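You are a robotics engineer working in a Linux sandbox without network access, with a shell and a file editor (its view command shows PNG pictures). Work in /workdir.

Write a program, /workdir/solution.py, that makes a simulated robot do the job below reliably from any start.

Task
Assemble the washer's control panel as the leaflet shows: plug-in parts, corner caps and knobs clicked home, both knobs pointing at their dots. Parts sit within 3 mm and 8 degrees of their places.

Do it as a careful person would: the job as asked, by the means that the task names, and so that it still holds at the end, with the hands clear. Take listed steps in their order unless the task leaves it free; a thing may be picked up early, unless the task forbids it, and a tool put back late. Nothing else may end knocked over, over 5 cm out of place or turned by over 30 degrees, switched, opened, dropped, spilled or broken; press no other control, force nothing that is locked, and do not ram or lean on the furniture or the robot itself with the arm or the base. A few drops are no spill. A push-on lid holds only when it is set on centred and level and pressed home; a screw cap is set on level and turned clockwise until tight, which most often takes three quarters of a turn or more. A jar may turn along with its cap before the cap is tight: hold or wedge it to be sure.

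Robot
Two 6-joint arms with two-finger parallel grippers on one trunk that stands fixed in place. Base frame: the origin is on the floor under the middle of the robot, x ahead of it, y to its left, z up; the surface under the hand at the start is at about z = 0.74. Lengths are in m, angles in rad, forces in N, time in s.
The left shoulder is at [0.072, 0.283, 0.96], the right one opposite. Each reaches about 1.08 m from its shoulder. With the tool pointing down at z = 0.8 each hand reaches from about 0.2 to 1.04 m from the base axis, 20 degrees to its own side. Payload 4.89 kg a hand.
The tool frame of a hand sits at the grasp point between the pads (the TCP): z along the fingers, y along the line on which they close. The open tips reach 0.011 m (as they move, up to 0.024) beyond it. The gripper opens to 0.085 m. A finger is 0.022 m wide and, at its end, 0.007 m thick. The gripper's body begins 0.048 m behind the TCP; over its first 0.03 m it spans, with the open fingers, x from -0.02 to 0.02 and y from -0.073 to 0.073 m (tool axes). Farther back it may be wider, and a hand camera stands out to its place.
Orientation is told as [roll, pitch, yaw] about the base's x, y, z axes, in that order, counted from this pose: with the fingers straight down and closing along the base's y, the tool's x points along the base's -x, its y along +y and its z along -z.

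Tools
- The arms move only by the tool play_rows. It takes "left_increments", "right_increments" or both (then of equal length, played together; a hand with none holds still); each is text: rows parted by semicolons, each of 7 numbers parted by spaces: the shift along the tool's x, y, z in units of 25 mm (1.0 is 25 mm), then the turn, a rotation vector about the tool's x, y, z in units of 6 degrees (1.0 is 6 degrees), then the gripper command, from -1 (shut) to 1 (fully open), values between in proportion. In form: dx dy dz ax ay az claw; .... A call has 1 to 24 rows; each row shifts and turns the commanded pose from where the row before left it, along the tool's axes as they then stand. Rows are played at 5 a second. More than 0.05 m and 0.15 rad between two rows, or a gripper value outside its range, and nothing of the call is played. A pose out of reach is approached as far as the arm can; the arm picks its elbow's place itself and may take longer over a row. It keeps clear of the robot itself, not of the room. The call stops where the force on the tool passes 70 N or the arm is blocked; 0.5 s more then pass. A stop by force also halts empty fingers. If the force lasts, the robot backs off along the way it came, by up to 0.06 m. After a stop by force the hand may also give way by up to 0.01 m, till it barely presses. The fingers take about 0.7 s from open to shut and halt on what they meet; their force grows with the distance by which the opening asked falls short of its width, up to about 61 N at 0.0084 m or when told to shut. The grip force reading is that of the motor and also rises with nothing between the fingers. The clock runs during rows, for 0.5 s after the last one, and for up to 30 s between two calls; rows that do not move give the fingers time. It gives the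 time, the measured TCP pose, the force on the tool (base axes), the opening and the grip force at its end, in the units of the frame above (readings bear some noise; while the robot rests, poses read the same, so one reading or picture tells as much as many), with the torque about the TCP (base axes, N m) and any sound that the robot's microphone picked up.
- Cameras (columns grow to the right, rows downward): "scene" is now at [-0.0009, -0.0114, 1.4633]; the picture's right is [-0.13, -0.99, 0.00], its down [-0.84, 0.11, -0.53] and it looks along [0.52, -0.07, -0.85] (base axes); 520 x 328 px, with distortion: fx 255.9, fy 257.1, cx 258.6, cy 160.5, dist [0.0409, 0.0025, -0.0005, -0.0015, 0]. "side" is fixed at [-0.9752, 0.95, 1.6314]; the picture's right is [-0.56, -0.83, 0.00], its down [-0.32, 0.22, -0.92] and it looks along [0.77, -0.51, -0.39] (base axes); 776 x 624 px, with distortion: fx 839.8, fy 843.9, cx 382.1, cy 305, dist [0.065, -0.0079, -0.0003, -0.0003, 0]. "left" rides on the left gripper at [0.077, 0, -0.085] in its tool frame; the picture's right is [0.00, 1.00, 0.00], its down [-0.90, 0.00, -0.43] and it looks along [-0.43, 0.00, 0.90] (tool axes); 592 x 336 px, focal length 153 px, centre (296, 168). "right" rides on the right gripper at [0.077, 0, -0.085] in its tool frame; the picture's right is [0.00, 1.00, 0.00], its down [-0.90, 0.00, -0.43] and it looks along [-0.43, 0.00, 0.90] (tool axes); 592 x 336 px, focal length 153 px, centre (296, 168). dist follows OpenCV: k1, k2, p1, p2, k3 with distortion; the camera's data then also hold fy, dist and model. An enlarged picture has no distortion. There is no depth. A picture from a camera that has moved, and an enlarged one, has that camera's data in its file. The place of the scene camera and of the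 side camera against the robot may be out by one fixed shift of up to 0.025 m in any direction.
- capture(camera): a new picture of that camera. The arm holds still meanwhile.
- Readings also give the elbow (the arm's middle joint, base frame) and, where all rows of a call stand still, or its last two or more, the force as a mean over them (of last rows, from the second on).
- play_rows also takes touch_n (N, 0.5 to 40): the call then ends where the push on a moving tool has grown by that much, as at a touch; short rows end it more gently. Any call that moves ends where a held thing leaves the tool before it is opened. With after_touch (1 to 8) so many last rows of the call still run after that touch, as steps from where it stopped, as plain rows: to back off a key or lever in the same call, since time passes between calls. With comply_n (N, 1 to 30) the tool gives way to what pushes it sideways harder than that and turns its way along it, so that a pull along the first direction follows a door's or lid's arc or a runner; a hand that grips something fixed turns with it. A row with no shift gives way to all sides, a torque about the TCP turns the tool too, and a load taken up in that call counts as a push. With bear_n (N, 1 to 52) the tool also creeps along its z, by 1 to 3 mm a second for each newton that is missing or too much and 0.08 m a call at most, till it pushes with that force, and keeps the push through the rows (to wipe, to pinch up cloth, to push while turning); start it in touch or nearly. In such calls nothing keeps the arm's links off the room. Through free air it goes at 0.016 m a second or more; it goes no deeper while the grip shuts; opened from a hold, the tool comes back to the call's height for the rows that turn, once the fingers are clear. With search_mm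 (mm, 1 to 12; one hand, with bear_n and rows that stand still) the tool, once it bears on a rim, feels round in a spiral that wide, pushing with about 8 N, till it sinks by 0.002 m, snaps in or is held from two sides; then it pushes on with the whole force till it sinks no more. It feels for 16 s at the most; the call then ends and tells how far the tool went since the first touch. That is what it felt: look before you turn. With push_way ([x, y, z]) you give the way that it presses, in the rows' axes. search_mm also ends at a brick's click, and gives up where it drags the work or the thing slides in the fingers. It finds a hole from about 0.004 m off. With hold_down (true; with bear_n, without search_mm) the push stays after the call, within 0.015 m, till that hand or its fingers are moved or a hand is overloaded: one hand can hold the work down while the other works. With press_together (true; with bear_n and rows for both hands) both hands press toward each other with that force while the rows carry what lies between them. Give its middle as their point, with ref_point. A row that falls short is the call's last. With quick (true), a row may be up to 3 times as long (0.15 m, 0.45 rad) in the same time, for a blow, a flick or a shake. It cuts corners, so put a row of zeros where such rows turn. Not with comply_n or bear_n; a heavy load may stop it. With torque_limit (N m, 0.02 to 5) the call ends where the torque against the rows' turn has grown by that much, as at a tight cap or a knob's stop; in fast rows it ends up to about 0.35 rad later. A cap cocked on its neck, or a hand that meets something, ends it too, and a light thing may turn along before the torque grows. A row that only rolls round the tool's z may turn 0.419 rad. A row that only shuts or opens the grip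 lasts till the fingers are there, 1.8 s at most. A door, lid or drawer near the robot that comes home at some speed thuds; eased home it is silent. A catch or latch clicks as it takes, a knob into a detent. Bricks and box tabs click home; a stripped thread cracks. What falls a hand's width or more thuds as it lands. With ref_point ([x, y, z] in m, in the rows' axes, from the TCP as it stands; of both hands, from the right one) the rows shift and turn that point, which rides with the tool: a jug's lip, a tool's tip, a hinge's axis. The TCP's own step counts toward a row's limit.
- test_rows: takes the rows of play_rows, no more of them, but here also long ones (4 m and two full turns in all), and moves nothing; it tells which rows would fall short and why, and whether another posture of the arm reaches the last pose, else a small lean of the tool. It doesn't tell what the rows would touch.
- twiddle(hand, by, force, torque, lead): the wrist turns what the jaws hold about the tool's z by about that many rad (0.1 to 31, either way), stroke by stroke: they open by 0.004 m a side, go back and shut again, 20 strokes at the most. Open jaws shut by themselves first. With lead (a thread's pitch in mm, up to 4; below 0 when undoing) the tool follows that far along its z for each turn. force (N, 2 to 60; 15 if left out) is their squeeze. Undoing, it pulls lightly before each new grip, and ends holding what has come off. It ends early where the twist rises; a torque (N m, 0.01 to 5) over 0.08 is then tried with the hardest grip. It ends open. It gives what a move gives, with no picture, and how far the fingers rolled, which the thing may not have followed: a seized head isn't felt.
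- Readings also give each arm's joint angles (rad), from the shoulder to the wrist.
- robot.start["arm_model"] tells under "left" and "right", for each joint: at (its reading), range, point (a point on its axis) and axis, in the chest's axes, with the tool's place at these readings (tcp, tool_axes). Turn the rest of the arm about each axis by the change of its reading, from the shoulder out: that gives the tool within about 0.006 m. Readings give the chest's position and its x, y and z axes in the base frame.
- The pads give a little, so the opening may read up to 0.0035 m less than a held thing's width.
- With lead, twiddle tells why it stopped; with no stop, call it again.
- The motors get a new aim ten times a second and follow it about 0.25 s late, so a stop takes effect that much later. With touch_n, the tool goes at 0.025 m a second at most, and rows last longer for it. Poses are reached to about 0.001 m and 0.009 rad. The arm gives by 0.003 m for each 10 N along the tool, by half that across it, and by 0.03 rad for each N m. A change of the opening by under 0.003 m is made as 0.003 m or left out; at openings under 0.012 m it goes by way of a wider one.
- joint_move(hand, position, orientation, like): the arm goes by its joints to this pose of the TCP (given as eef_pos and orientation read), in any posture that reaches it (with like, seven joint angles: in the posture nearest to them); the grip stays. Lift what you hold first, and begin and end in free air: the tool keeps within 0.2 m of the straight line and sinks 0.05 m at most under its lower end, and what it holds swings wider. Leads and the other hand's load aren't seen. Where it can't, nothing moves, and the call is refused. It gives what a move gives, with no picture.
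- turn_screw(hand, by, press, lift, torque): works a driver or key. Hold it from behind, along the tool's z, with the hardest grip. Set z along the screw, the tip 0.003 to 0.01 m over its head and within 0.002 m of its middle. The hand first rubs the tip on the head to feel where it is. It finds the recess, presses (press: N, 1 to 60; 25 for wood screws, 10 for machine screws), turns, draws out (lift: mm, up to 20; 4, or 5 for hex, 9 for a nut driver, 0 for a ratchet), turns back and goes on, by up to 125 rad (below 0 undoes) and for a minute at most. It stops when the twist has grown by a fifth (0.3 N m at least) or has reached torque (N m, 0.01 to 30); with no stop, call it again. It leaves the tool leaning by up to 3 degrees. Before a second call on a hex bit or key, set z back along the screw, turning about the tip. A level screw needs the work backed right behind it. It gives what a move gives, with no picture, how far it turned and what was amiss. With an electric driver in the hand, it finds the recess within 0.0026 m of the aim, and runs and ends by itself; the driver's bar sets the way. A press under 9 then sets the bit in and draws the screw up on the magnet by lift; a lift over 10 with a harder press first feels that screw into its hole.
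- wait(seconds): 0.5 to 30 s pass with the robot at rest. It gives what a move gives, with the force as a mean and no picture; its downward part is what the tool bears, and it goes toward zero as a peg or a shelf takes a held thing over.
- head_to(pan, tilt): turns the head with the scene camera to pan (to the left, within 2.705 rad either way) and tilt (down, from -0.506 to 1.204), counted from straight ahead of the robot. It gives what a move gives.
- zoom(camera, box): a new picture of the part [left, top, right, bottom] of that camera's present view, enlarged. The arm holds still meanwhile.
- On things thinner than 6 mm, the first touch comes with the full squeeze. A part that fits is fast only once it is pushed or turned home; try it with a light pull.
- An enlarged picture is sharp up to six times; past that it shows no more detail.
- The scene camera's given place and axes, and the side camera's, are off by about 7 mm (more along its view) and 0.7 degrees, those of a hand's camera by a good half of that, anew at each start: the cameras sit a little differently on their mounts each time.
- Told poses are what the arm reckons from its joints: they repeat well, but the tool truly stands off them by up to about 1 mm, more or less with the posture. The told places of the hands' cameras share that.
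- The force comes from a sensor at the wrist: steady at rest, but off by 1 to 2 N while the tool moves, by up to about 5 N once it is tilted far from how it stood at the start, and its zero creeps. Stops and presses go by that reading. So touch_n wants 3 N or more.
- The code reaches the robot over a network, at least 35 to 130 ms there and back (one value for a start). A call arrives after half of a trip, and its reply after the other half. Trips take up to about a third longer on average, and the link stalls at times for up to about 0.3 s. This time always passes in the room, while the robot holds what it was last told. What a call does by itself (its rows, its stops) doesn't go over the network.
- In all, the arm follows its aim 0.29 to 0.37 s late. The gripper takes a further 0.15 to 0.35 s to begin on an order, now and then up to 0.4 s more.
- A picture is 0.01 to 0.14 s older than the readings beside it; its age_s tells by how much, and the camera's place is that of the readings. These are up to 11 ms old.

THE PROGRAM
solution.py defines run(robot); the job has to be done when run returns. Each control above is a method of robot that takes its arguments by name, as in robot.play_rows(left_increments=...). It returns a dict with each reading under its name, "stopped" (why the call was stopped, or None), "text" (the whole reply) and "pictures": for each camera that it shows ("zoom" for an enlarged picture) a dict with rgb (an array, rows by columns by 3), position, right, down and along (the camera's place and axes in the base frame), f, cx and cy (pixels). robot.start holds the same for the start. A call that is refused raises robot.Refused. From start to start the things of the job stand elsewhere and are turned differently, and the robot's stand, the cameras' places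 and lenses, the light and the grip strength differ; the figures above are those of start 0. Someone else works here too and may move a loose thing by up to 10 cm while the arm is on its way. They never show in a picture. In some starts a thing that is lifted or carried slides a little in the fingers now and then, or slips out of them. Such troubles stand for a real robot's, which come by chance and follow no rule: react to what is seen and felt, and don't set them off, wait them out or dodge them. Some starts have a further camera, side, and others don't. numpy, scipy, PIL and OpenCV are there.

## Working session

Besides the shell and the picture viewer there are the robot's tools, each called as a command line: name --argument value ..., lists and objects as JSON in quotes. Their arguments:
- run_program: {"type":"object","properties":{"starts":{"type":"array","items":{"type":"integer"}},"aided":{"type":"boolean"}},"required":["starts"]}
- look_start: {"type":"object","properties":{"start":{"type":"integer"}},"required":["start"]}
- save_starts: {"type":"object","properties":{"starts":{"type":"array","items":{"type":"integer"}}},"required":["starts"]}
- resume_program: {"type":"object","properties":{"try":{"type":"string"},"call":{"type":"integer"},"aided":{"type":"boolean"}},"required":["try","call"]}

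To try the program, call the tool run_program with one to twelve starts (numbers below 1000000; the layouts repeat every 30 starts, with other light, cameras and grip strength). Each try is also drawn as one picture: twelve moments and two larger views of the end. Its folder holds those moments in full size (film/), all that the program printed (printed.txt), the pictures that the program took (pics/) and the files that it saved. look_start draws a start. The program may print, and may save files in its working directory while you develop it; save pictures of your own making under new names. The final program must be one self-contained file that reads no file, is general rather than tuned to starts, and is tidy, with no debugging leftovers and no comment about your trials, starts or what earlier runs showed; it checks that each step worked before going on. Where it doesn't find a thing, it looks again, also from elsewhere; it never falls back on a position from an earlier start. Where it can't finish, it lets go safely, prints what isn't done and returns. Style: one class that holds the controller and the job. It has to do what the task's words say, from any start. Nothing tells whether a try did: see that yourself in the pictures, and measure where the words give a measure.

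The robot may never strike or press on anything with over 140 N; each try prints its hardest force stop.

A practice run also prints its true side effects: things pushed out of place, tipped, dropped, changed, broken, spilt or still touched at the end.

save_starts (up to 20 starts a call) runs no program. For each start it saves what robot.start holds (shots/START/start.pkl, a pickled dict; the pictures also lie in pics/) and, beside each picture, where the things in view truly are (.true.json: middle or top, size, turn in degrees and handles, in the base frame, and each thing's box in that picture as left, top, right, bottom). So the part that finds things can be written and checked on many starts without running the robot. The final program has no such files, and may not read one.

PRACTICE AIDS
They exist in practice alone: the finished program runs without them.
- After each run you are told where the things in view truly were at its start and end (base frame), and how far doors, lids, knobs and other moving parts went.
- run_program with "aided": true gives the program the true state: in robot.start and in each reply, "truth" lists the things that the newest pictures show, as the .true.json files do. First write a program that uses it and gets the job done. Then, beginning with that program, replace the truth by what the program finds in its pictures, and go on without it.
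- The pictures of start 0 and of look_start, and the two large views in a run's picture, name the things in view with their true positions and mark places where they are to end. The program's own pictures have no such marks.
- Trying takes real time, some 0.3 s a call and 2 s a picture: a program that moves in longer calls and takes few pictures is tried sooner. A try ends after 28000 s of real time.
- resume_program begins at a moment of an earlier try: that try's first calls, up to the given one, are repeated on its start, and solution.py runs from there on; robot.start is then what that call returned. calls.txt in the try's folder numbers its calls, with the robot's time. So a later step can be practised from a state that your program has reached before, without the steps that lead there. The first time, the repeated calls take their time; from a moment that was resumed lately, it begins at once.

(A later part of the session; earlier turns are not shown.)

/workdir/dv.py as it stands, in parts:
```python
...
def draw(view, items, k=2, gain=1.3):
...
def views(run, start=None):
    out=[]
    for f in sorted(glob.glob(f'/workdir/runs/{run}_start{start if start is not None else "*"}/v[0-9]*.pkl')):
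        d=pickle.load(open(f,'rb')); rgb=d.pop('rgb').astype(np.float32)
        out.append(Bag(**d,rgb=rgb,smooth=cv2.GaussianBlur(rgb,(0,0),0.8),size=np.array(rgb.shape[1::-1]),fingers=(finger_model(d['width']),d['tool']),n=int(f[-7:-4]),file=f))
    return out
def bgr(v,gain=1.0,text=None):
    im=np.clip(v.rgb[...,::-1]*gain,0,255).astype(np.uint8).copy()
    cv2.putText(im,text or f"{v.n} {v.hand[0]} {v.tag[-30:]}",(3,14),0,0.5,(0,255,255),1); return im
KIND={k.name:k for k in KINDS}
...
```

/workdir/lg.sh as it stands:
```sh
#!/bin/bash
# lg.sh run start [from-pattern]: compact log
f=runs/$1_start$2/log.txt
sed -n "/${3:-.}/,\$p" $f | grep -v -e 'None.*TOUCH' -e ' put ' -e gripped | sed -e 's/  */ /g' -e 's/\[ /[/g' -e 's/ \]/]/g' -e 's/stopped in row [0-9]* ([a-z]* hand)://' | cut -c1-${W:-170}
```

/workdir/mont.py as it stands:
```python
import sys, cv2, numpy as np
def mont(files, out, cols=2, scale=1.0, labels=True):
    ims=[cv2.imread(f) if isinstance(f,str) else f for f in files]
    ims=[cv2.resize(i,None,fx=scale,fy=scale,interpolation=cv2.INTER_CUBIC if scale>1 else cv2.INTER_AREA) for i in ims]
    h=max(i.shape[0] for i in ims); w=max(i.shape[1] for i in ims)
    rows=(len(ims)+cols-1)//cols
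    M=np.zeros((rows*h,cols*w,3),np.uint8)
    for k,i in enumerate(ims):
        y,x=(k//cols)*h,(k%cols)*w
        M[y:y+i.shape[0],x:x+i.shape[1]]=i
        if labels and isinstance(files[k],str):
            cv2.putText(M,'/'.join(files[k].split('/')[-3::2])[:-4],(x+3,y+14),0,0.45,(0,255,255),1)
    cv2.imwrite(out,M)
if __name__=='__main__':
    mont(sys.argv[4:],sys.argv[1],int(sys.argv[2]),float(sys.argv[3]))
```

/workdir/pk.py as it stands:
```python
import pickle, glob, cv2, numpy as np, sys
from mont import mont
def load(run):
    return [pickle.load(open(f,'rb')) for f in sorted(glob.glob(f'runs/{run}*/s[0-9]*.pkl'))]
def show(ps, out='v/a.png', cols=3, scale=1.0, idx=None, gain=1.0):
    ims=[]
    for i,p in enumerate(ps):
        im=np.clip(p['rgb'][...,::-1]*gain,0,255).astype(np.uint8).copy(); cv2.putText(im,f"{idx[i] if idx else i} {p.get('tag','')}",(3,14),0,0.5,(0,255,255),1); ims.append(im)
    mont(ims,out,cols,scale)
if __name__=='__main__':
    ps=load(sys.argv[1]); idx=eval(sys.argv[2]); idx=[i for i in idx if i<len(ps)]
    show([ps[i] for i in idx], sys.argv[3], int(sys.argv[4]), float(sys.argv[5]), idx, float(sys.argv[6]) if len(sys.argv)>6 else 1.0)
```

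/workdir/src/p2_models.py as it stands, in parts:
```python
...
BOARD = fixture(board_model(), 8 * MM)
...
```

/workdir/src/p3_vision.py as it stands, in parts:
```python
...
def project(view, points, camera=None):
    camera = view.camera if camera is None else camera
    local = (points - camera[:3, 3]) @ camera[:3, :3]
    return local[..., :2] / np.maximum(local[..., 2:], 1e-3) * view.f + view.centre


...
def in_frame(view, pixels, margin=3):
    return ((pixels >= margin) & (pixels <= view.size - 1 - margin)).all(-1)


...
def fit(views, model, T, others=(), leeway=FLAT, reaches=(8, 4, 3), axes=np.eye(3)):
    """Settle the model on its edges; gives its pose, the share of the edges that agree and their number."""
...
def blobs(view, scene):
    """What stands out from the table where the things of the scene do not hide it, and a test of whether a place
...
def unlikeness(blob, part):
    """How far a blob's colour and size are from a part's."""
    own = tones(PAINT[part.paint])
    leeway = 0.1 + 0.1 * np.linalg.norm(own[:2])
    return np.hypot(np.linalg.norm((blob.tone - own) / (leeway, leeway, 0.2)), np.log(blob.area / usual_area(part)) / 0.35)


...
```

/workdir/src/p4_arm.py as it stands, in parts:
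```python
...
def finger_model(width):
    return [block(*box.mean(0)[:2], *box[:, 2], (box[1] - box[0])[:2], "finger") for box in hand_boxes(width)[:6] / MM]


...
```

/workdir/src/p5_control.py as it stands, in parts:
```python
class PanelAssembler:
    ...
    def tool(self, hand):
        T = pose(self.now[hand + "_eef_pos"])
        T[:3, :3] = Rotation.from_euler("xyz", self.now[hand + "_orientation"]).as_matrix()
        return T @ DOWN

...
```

View /workdir/runs/016_start16/film.png

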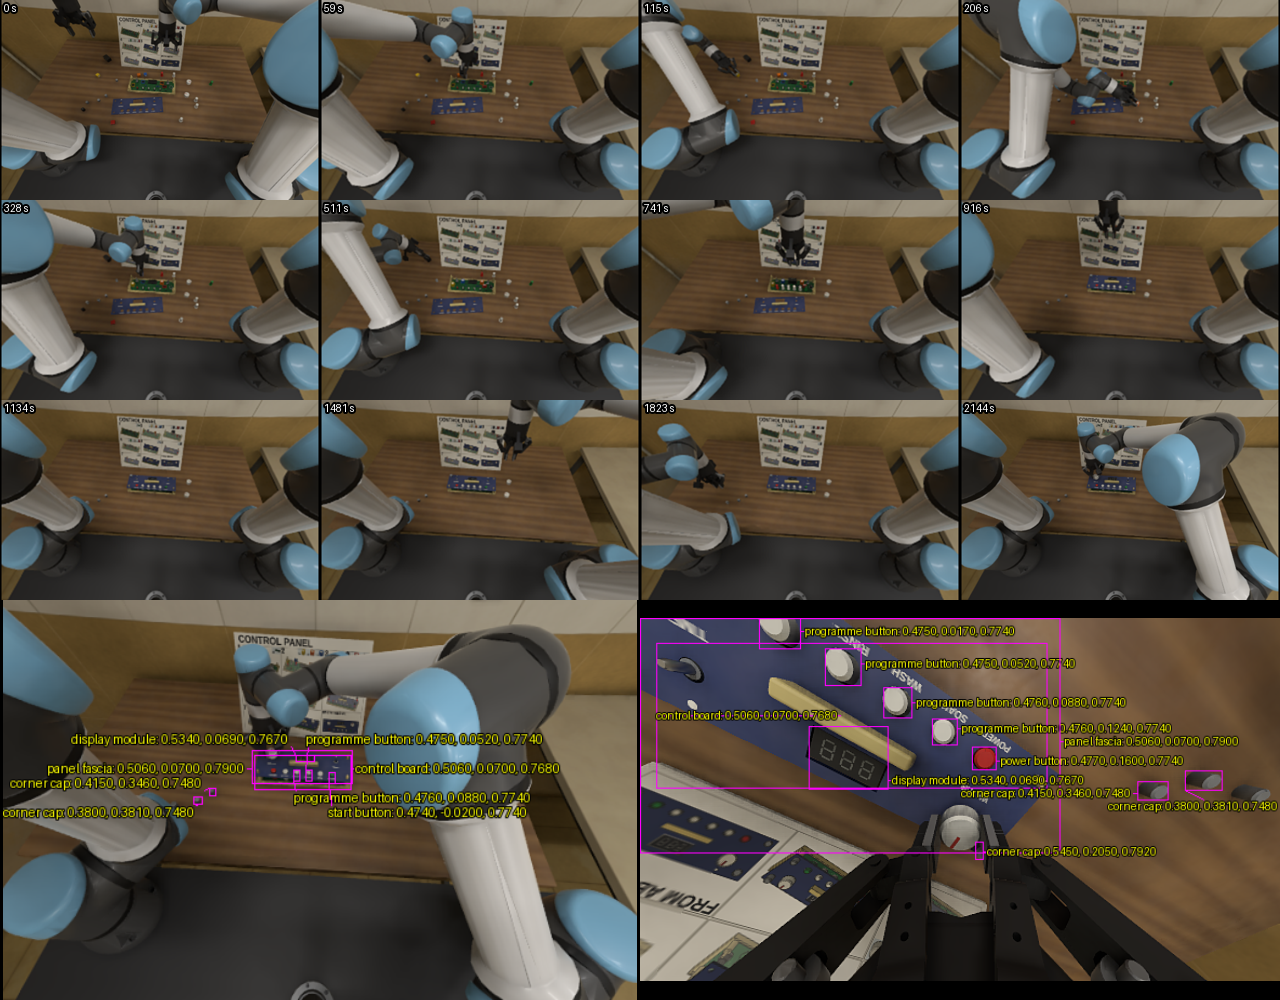

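```bash
cd /workdir && ./lg.sh 016 16 | grep -v -e ' board ' | sed -n '/examine orange/,/examine blue/p' | head -40; ./lg.sh 016 21 'PLAN fascia' | grep -v 'not found' | head -60
```

```text
 150.0 c87 examine orange relay 32 [(1.0, [0.3, -1.0, 0.0]), (0.92, [-0.3, 1.0, 0.0]), (0.65, [-0.3, 1.0, 0.0]), (0.64, [0.3, -1.0, 0.0])]
 155.4 c89 mark 33 0.98 0.458
 155.4 c89 TROUBLE no arm can take it from where it is
 164.2 c95 examine orange relay 36 [(1.0, [0.3, -1.0, 0.0]), (0.9, [-0.3, 1.0, 0.0]), (0.65, [-0.3, 1.0, 0.0]), (0.64, [0.3, -1.0, 0.0])]
 169.6 c97 mark 37 0.99 0.447
 169.6 c97 PLAN orange relay left [588.2 177.7 748.5] [89.3 12.7 12.7] -> [613.8 77.8 748.5] [89.5 -10.9 -10.9] score 6.0 w 0.02 cpu 0.7
 171.8 c99 pick 38 0.98 205 [-0.1 0. 0.4] [0. -0.1 -0.]
 187.9 c109 examine orange relay 40 [(0.97, [-0.2, -1.0, 0.0]), (0.88, [0.2, 1.0, 0.0]), (0.62, [-0.2, -1.0, 0.0]), (0.54, [0.3, 1.0, 0.0])]
 192.5 c111 mark 41 0.99 0.444
 192.5 c111 PLAN orange relay left [614.1 78.2 748.5] [89.5 -11.1 -11.1] -> [371.4 -92.5 740.] [0. 0. -14.2] score 13.7 w 0.02 cpu 0.1
 195.0 c113 pick 42 0.94 260 [-0.3 0. -0.5] [0. 0.1 0.]
 221.7 c127 examine orange relay 44 [(0.96, [0.0, 0.0, 1.0]), (0.96, [0.0, 0.0, 1.0]), (0.61, [0.0, 0.0, -1.0]), (0.6, [-0.0, -0.0, -1.0])]
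 221.7 c127 mark 44 0.96 0.402
 221.7 c127 PLAN orange relay right [370.8 -90.4 740.] [0. 0. 166.4] -> [528.1 7. 752.3] [-0. -0. -91.] score 9.7 w 0.017 cpu 0.1
 225.4 c129 pick 45 1.0 242 [0.1 -0.5 0.] [0. 0. -0.1]
 232.0 c134 load 46 0.75 283 [0.7 0.4 0.] [0.5 0.4 -0.1] free 0.75 [0.1 -0. -0.1]
 236.2 c136 load 47 0.71 282 [0. -0.1 -0.1] [0. -0.3 -0.] free 0.68 [0.2 0. -0.3]
 237.7 c139 load 49 0.72 235 [0. 0.1 0.] [-0.4 0.1 -0.4] free 0.65 [0.2 0.1 -0.4]
 237.7 c139 off [-0. -0. 11.] [-0.2 0.1 0.6]
 239.0 c141 load 50 0.72 236 [0. -0. -0.1] [0.1 -0.3 -0.] free 0.68 [0.2 0. -0.4]
 239.0 c141 off [0.2 0. 11.4] [-0.1 0.3 0.1]
 240.7 c142 push 4 [0.7 0.1 6.7] [-0.1 0.3 -0.] [0.5, -0.2, 0.4] 0.0171
 242.4 c143 push 12 [0.8 0.2 5.7] [-0.1 0.3 -0.] [0.3, 0.1, 1.1] 0.0171
 244.2 c144 push 20 [0.7 0.1 5.3] [-0.1 0.3 -0.] [-0.1, 0.0, 1.0] 0.0171
 246.6 c145 push 30 [0.8 0. 3.1] [-0.1 0.1 -0.] [-0.2, -0.1, 0.8] 0.0171
 248.5 c146 ~ snap  TOUCH
 248.5 c146 push 40 [0.7 -0.2 0.8] [-0.3 0.1 -0.] [0.2, 0.3, -3.6] 0.0168
 252.7 c150 seen 51 0.9378843 [-1.2 -0.3 -0.5] [-1.3 1.8 0.6]
 265.7 c157 examine blue relay 53 [(0.85, [-1.0, -0.3, 0.0]), (0.71, [1.0, 0.3, 0.0]), (0.6, [-0.3, 1.0, 0.0]), (0.56, [-0.3, 1.0, 0.0])]
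 715.2 c493 PLAN fascia right [341.7 -47.3 740.] [-0. -0. -93.5] -> [520.2 -50.3 780.] [-0. -0. -90.3] score 11.3 w 0.012 cpu 0.0
 719.1 c495 pick 187 0.98 320 [-0.1 0.2 0.] [0. 0. -0.]
 724.4 c499 load 188 0.95 295 [-0.1 0.1 0.] [0.1 -0.2 -0.] free 0.96 [-0. -0. 0.2]
 727.5 c501 load 189 0.92 300 [0. -0. 0.3] [0. 0.1 0.] free 0.92 [-0. 0. 0.]
 727.5 c502 board 190 0.67 98 [0.2 -0.4 0.] [0. 0. 0.]
 730.9 c505 load 191 0.87 288 [0. -0. 3.1] [-0. 0.2 0.] free 0.86 [-0. 0. -0.]
 730.9 c505 off [-0.2 0. 19.7] [-0.3 -0.1 -0.]
 732.2 c507 load 192 0.88 294 [0. -0. -0.] [0. -0. 0.] free 0.89 [0. -0. 0.]
 732.2 c507 off [-0. -0.2 21.5] [-0.3 -0.1 -0.]
 735.8 c508 push 4 [-0.2 0.5 0.1] [-0.1 0.1 -0.1] [0.1, -1.2, 0.6] 0.012
 738.3 c511 board 193 0.79 19 [-0.2 1.8 0.] [0. 0. -0.7]
 738.3 c511 seen 193 0.9078841 [-0.2 -1.6 0.2] [0.3 0. 0.6]
1473.3 c991 examine corner cap 407 [(0.93, [0.0, 0.0, 1.0]), (0.85, [0.0, -0.0, -1.0]), (0.35, [-0.2, -1.0, 0.0]), (0.32, [1.0, -0.3, 0.0])]
1473.3 c991 PLAN corner cap right [629.5 61.6 740.] [0. 0. 0.] -> [557.1 -186.9 784.] [0. 0. -31.] score 12.2 w 0.016 cpu 0.3
1476.7 c993 pick 408 0.96 156 [0.2 0.1 0.] [0. 0. 0.]
1483.1 c998 load 409 0.5 171 [0.4 0.1 -0.] [-0.1 1.3 -0.] free 0.65 [0.9 0. -1.5]
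1485.9 c1000 load 410 0.53 174 [0. -0.2 -0.6] [0.5 -1.2 0.] free 0.63 [1. 0.1 -1.]
1485.9 c1001 board 411 0.68 79 [0. -1.7 0.] [0. 0. 0.7]
1487.3 c1003 load 412 0.59 156 [0. -0.1 -0.] [0.3 0. 0.] free 0.61 [1. 0.2 -1.]
1487.3 c1003 board 412 0.63 126 [0. 0.2 0.] [0. 0. 0.]
1487.3 c1003 off [0.4 -0.6 17.5] [-0.1 0.1 -0.3]
1488.5 c1005 load 413 0.57 157 [0. 0.1 -0.] [-0.2 -0.1 -0.] free 0.63 [1.1 0.2 -1.1]
1488.5 c1005 board 413 0.66 123 [0.3 -0.4 0.] [0. 0. 0.]
1488.5 c1005 off [0. 0.4 17.4] [0.1 0.1 -0.3]
1491.4 c1006 push 4 [-0.2 0.4 1.7] [0.1 0.1 -0.3] [0.2, -1.8, 1.6] 0.0161
1492.9 c1007 push 12 [0.2 0.6 1.7] [0.1 0.1 -0.3] [0.0, -1.9, 2.3] 0.0161
1495.0 c1008 ~ snap  TOUCH
1495.0 c1008 push 20 [0. 0.4 0.8] [0.1 0.1 -0.3] [0.6, -1.5, 0.8] 0.0161
1497.5 c1011 board 414 0.69 93 [0. -1.5 0.] [0. 0. 0.9]
1497.5 c1011 seen 414 0.92767245 [-0.8 -0.7 1.4] [-0.4 0.3 -1.2]
2324.6 c1574 examine knob 664 [(0.99, [0.0, 0.0, 1.0]), (0.97, [-0.0, -0.0, -1.0]), (0.97, [0.0, -0.0, -1.0]), (0.97, [0.0, 0.0, -1.0])]
2324.6 c1574 PLAN knob right [657.8 -216.5 740.] [0. 0. -22.6] -> [538.8 49.7 784.2] [0. 0. -89.3] score 12.8 w 0.031 cpu 0.1
2330.8 c1576 pick 665 0.98 348 [-0.1 0. 0.] [0. 0. 0.4]
2337.0 c1581 load 666 0.77 409 [0.4 0. 0.] [-0.1 -0.3 0.1] free 0.77 [-0. -0. 0.]
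2340.4 c1583 load 667 0.73 389 [0. -0. 0.] [0.1 0. 0.] free 0.72 [0.1 0. -0.1]
2340.4 c1584 board 668 0.71 66 [-0. 2.4 0.] [0. 0. -0.7]
2342.9 c1587 load 669 0.78 310 [0. 0. -0.] [0. -0. -0.] free 0.77 [0.1 0. -0.1]
2342.9 c1587 board 669 0.0 2 [0. 0. 0.] [0. 0. 0.]
2342.9 c1587 TROUBLE the board is no longer where it was
```

```bash
cd /workdir && cat > t8.py <<'E'
from dv import *
import sys
V={v.n:v for v in views('016',16) if v.n<240}
caps=[np.array(p) for p in ((0.538,0.308,0.752),(0.415,0.346,0.752),(0.38,0.381,0.752))]
ims=[]
for n,v in V.items():
    if 'scan' in v.tag and (n<30 or n>184):
        px=[project(v,c) for c in caps]
        if sum(in_frame(v,p,20) for p in px)>=2:
            sc=[v.fingers,(BOARD.model,v.board)]
            b,_=blobs(v,sc)
            print(n,v.tag,np.round(v.camera[:3,3],2),[(np.round(x.place[:2],3).tolist(),round(x.area*1e6),round(float(unlikeness(x,KIND['corner cap'])),1)) for x in b if min(np.linalg.norm(x.place-c) for c in caps)<0.03])
            ims.append(bgr(v,1.3))
print(len(ims))
ims=ims[:6]
while len(ims)%2: ims.append(ims[0]*0)
cv2.imwrite('v/a.png',np.vstack([np.hstack(ims[i:i+2]) for i in range(0,len(ims),2)]))
E
python3 t8.py
```

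```text
12 run/survey/scan [0.4  0.44 1.15] [([0.38, 0.38], 160, 2.0), ([0.416, 0.345], 214, 1.3)]
13 run/survey/scan [0.49 0.44 1.16] [([0.382, 0.382], 203, 1.3), ([0.417, 0.347], 203, 1.3), ([0.538, 0.308], 250, 0.6)]
14 run/survey/scan [0.49 0.07 1.16] [([0.416, 0.343], 369, 0.6), ([0.538, 0.306], 338, 0.5)]
15 run/survey/scan [0.21 0.07 1.16] []
185 work/find/scan [0.31 0.44 0.97] [([0.38, 0.381], 274, 0.4), ([0.414, 0.347], 324, 0.3)]
186 work/find/scan [0.36 0.35 0.97] [([0.381, 0.381], 230, 0.8), ([0.415, 0.345], 241, 0.7)]
187 work/find/scan [0.31 0.44 0.97] [([0.38, 0.381], 274, 0.4), ([0.414, 0.347], 328, 0.4)]
188 work/find/scan [0.36 0.35 0.97] [([0.381, 0.381], 230, 0.8), ([0.415, 0.346], 250, 0.6)]
189 find/survey/scan [0.4  0.44 1.16] [([0.38, 0.38], 158, 2.0), ([0.415, 0.346], 205, 1.3)]
190 find/survey/scan [0.5  0.44 1.16] [([0.382, 0.382], 214, 1.2), ([0.417, 0.347], 203, 1.3), ([0.538, 0.308], 243, 0.7)]
191 find/survey/scan [0.5  0.07 1.16] [([0.416, 0.343], 378, 0.7), ([0.538, 0.306], 326, 0.5)]
192 find/survey/scan [0.22 0.07 1.16] []
195 work/find/scan [0.49 0.31 0.97] [([0.538, 0.308], 238, 0.7)]
196 work/find/scan [0.37 0.34 0.97] [([0.381, 0.381], 232, 0.8), ([0.415, 0.346], 238, 0.7)]
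197 work/find/scan [0.31 0.44 0.97] [([0.38, 0.381], 261, 0.5), ([0.414, 0.347], 333, 0.3)]
198 work/find/scan [0.36 0.35 0.97] [([0.381, 0.381], 230, 0.8), ([0.415, 0.346], 243, 0.7)]
200 find/survey/scan [0.37 0.62 1.16] [([0.381, 0.383], 274, 0.4), ([0.415, 0.348], 317, 0.3)]
203 find/survey/scan [0.37 0.25 1.16] [([0.381, 0.38], 261, 0.4), ([0.416, 0.345], 248, 0.6), ([0.538, 0.307], 315, 0.4)]
211 work/find/scan [0.49 0.31 0.97] [([0.538, 0.308], 245, 0.6)]
226 work/find/scan [0.36 0.35 0.97] [([0.381, 0.381], 225, 0.9), ([0.415, 0.345], 245, 0.6)]
227 work/find/scan [0.31 0.44 0.97] [([0.38, 0.381], 261, 0.5), ([0.414, 0.347], 328, 0.3)]
228 find/survey/scan [0.39 0.44 1.16] [([0.381, 0.38], 158, 2.0), ([0.415, 0.345], 203, 1.3)]
229 find/survey/scan [0.49 0.44 1.16] [([0.382, 0.382], 200, 1.3), ([0.417, 0.347], 209, 1.2)]
230 find/survey/scan [0.49 0.07 1.16] [([0.416, 0.343], 376, 0.7)]
231 find/survey/scan [0.21 0.07 1.16] []
234 work/find/scan [0.31 0.44 0.97] [([0.38, 0.381], 266, 0.4), ([0.414, 0.347], 331, 0.4)]
235 work/find/scan [0.36 0.35 0.97] [([0.381, 0.381], 225, 0.9), ([0.415, 0.346], 248, 0.6)]
236 work/find/scan [0.31 0.44 0.97] [([0.38, 0.381], 266, 0.4), ([0.414, 0.347], 342, 0.4)]
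237 work/find/scan [0.36 0.35 0.97] [([0.381, 0.381], 225, 0.9), ([0.415, 0.346], 248, 0.6)]
239 find/survey/scan [0.36 0.62 1.16] [([0.38, 0.383], 274, 0.4), ([0.415, 0.348], 326, 0.3)]
30
```

View /workdir/v/a.png

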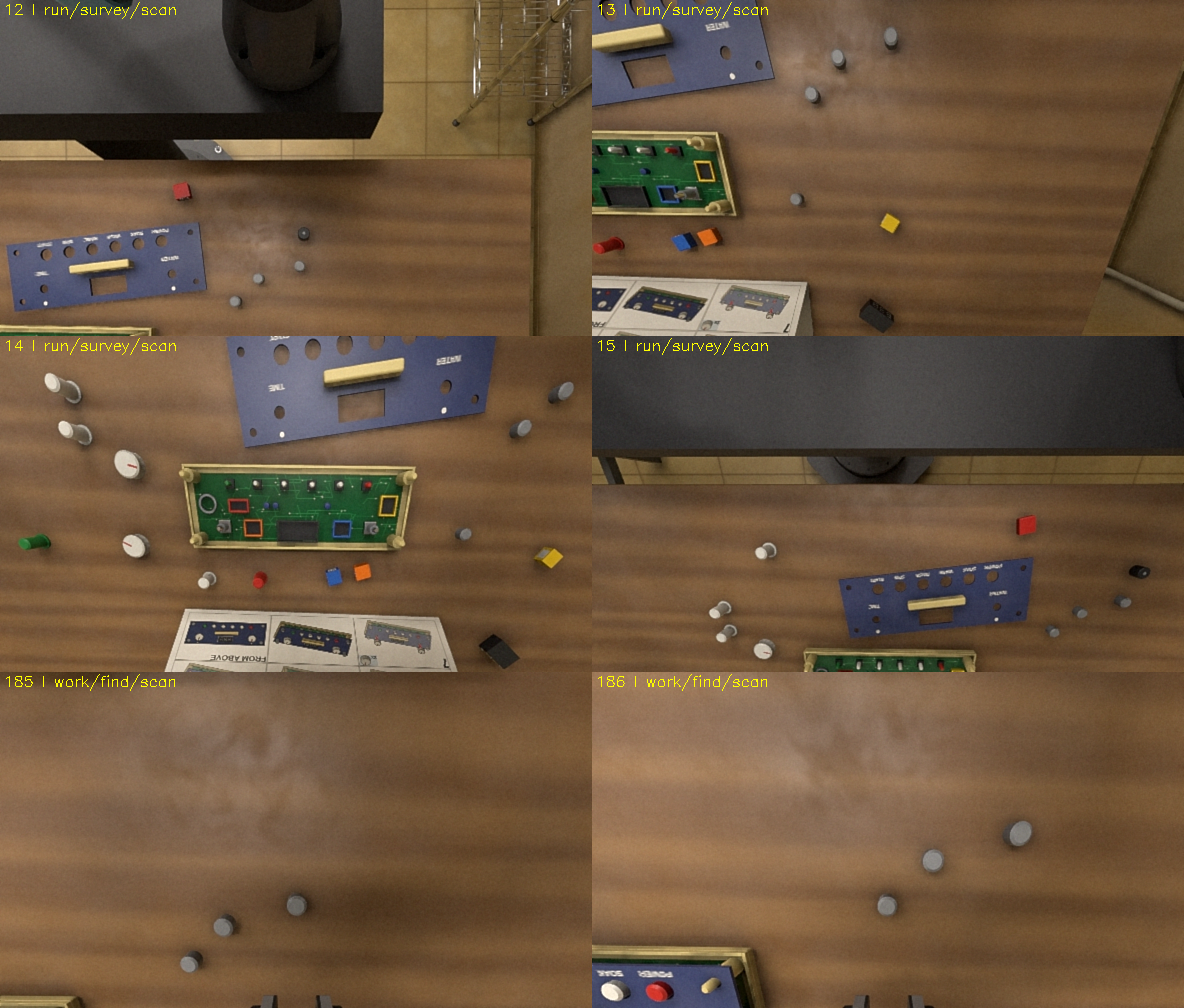

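```bash
cd /workdir && cat > t9.py <<'E'
from dv import *
import pickle
def one(run,start,n):
    f=f'/workdir/runs/{run}_start{start}/v{n:03d}.pkl'
    d=pickle.load(open(f,'rb')); rgb=d.pop('rgb').astype(np.float32)
    return Bag(**d,rgb=rgb,smooth=cv2.GaussianBlur(rgb,(0,0),0.8),size=np.array(rgb.shape[1::-1]),fingers=(finger_model(d['width']),d['tool']),n=n,file=f)
if __name__=='__main__':
  ims=[]
  for n in (214,215,217,606,607,609):
    v=one('016',16,n); P=KIND[v.load[0]]
    others=[(BOARD.model,v.board)]+[(KIND[k].model,v.board@s) for k,s in v.seated]
    f=fit([v],P.model,v.tool@v.load[1],others,(0.003,0.001,0,0.005,0.02,0.03*(len(P.turns)<12)),(8,4,3),v.tool[:3,:3])
    ims.append(draw(v,[(P.model,f.pose,others)],k=1) if n in (215,607) else bgr(v,1.3))
  cv2.imwrite('v/a.png',np.vstack([np.hstack(ims[i:i+2]) for i in (0,2,4)]))
E
python3 t9.py; cat >> dv.py <<'E'
def one(run,start,n):
    f=f'/workdir/runs/{run}_start{start}/v{n:03d}.pkl'
    d=pickle.load(open(f,'rb')); rgb=d.pop('rgb').astype(np.float32)
    return Bag(**d,rgb=rgb,smooth=cv2.GaussianBlur(rgb,(0,0),0.8),size=np.array(rgb.shape[1::-1]),fingers=(finger_model(d['width']),d['tool']),n=n,file=f)
def grid(ims,cols=2,path='v/a.png'):
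    ims=list(ims)
    while len(ims)%cols: ims.append(ims[0]*0)
    cv2.imwrite('/workdir/'+path,np.vstack([np.hstack(ims[i:i+cols]) for i in range(0,len(ims),cols)]))
E
```

```text
(no output)
```

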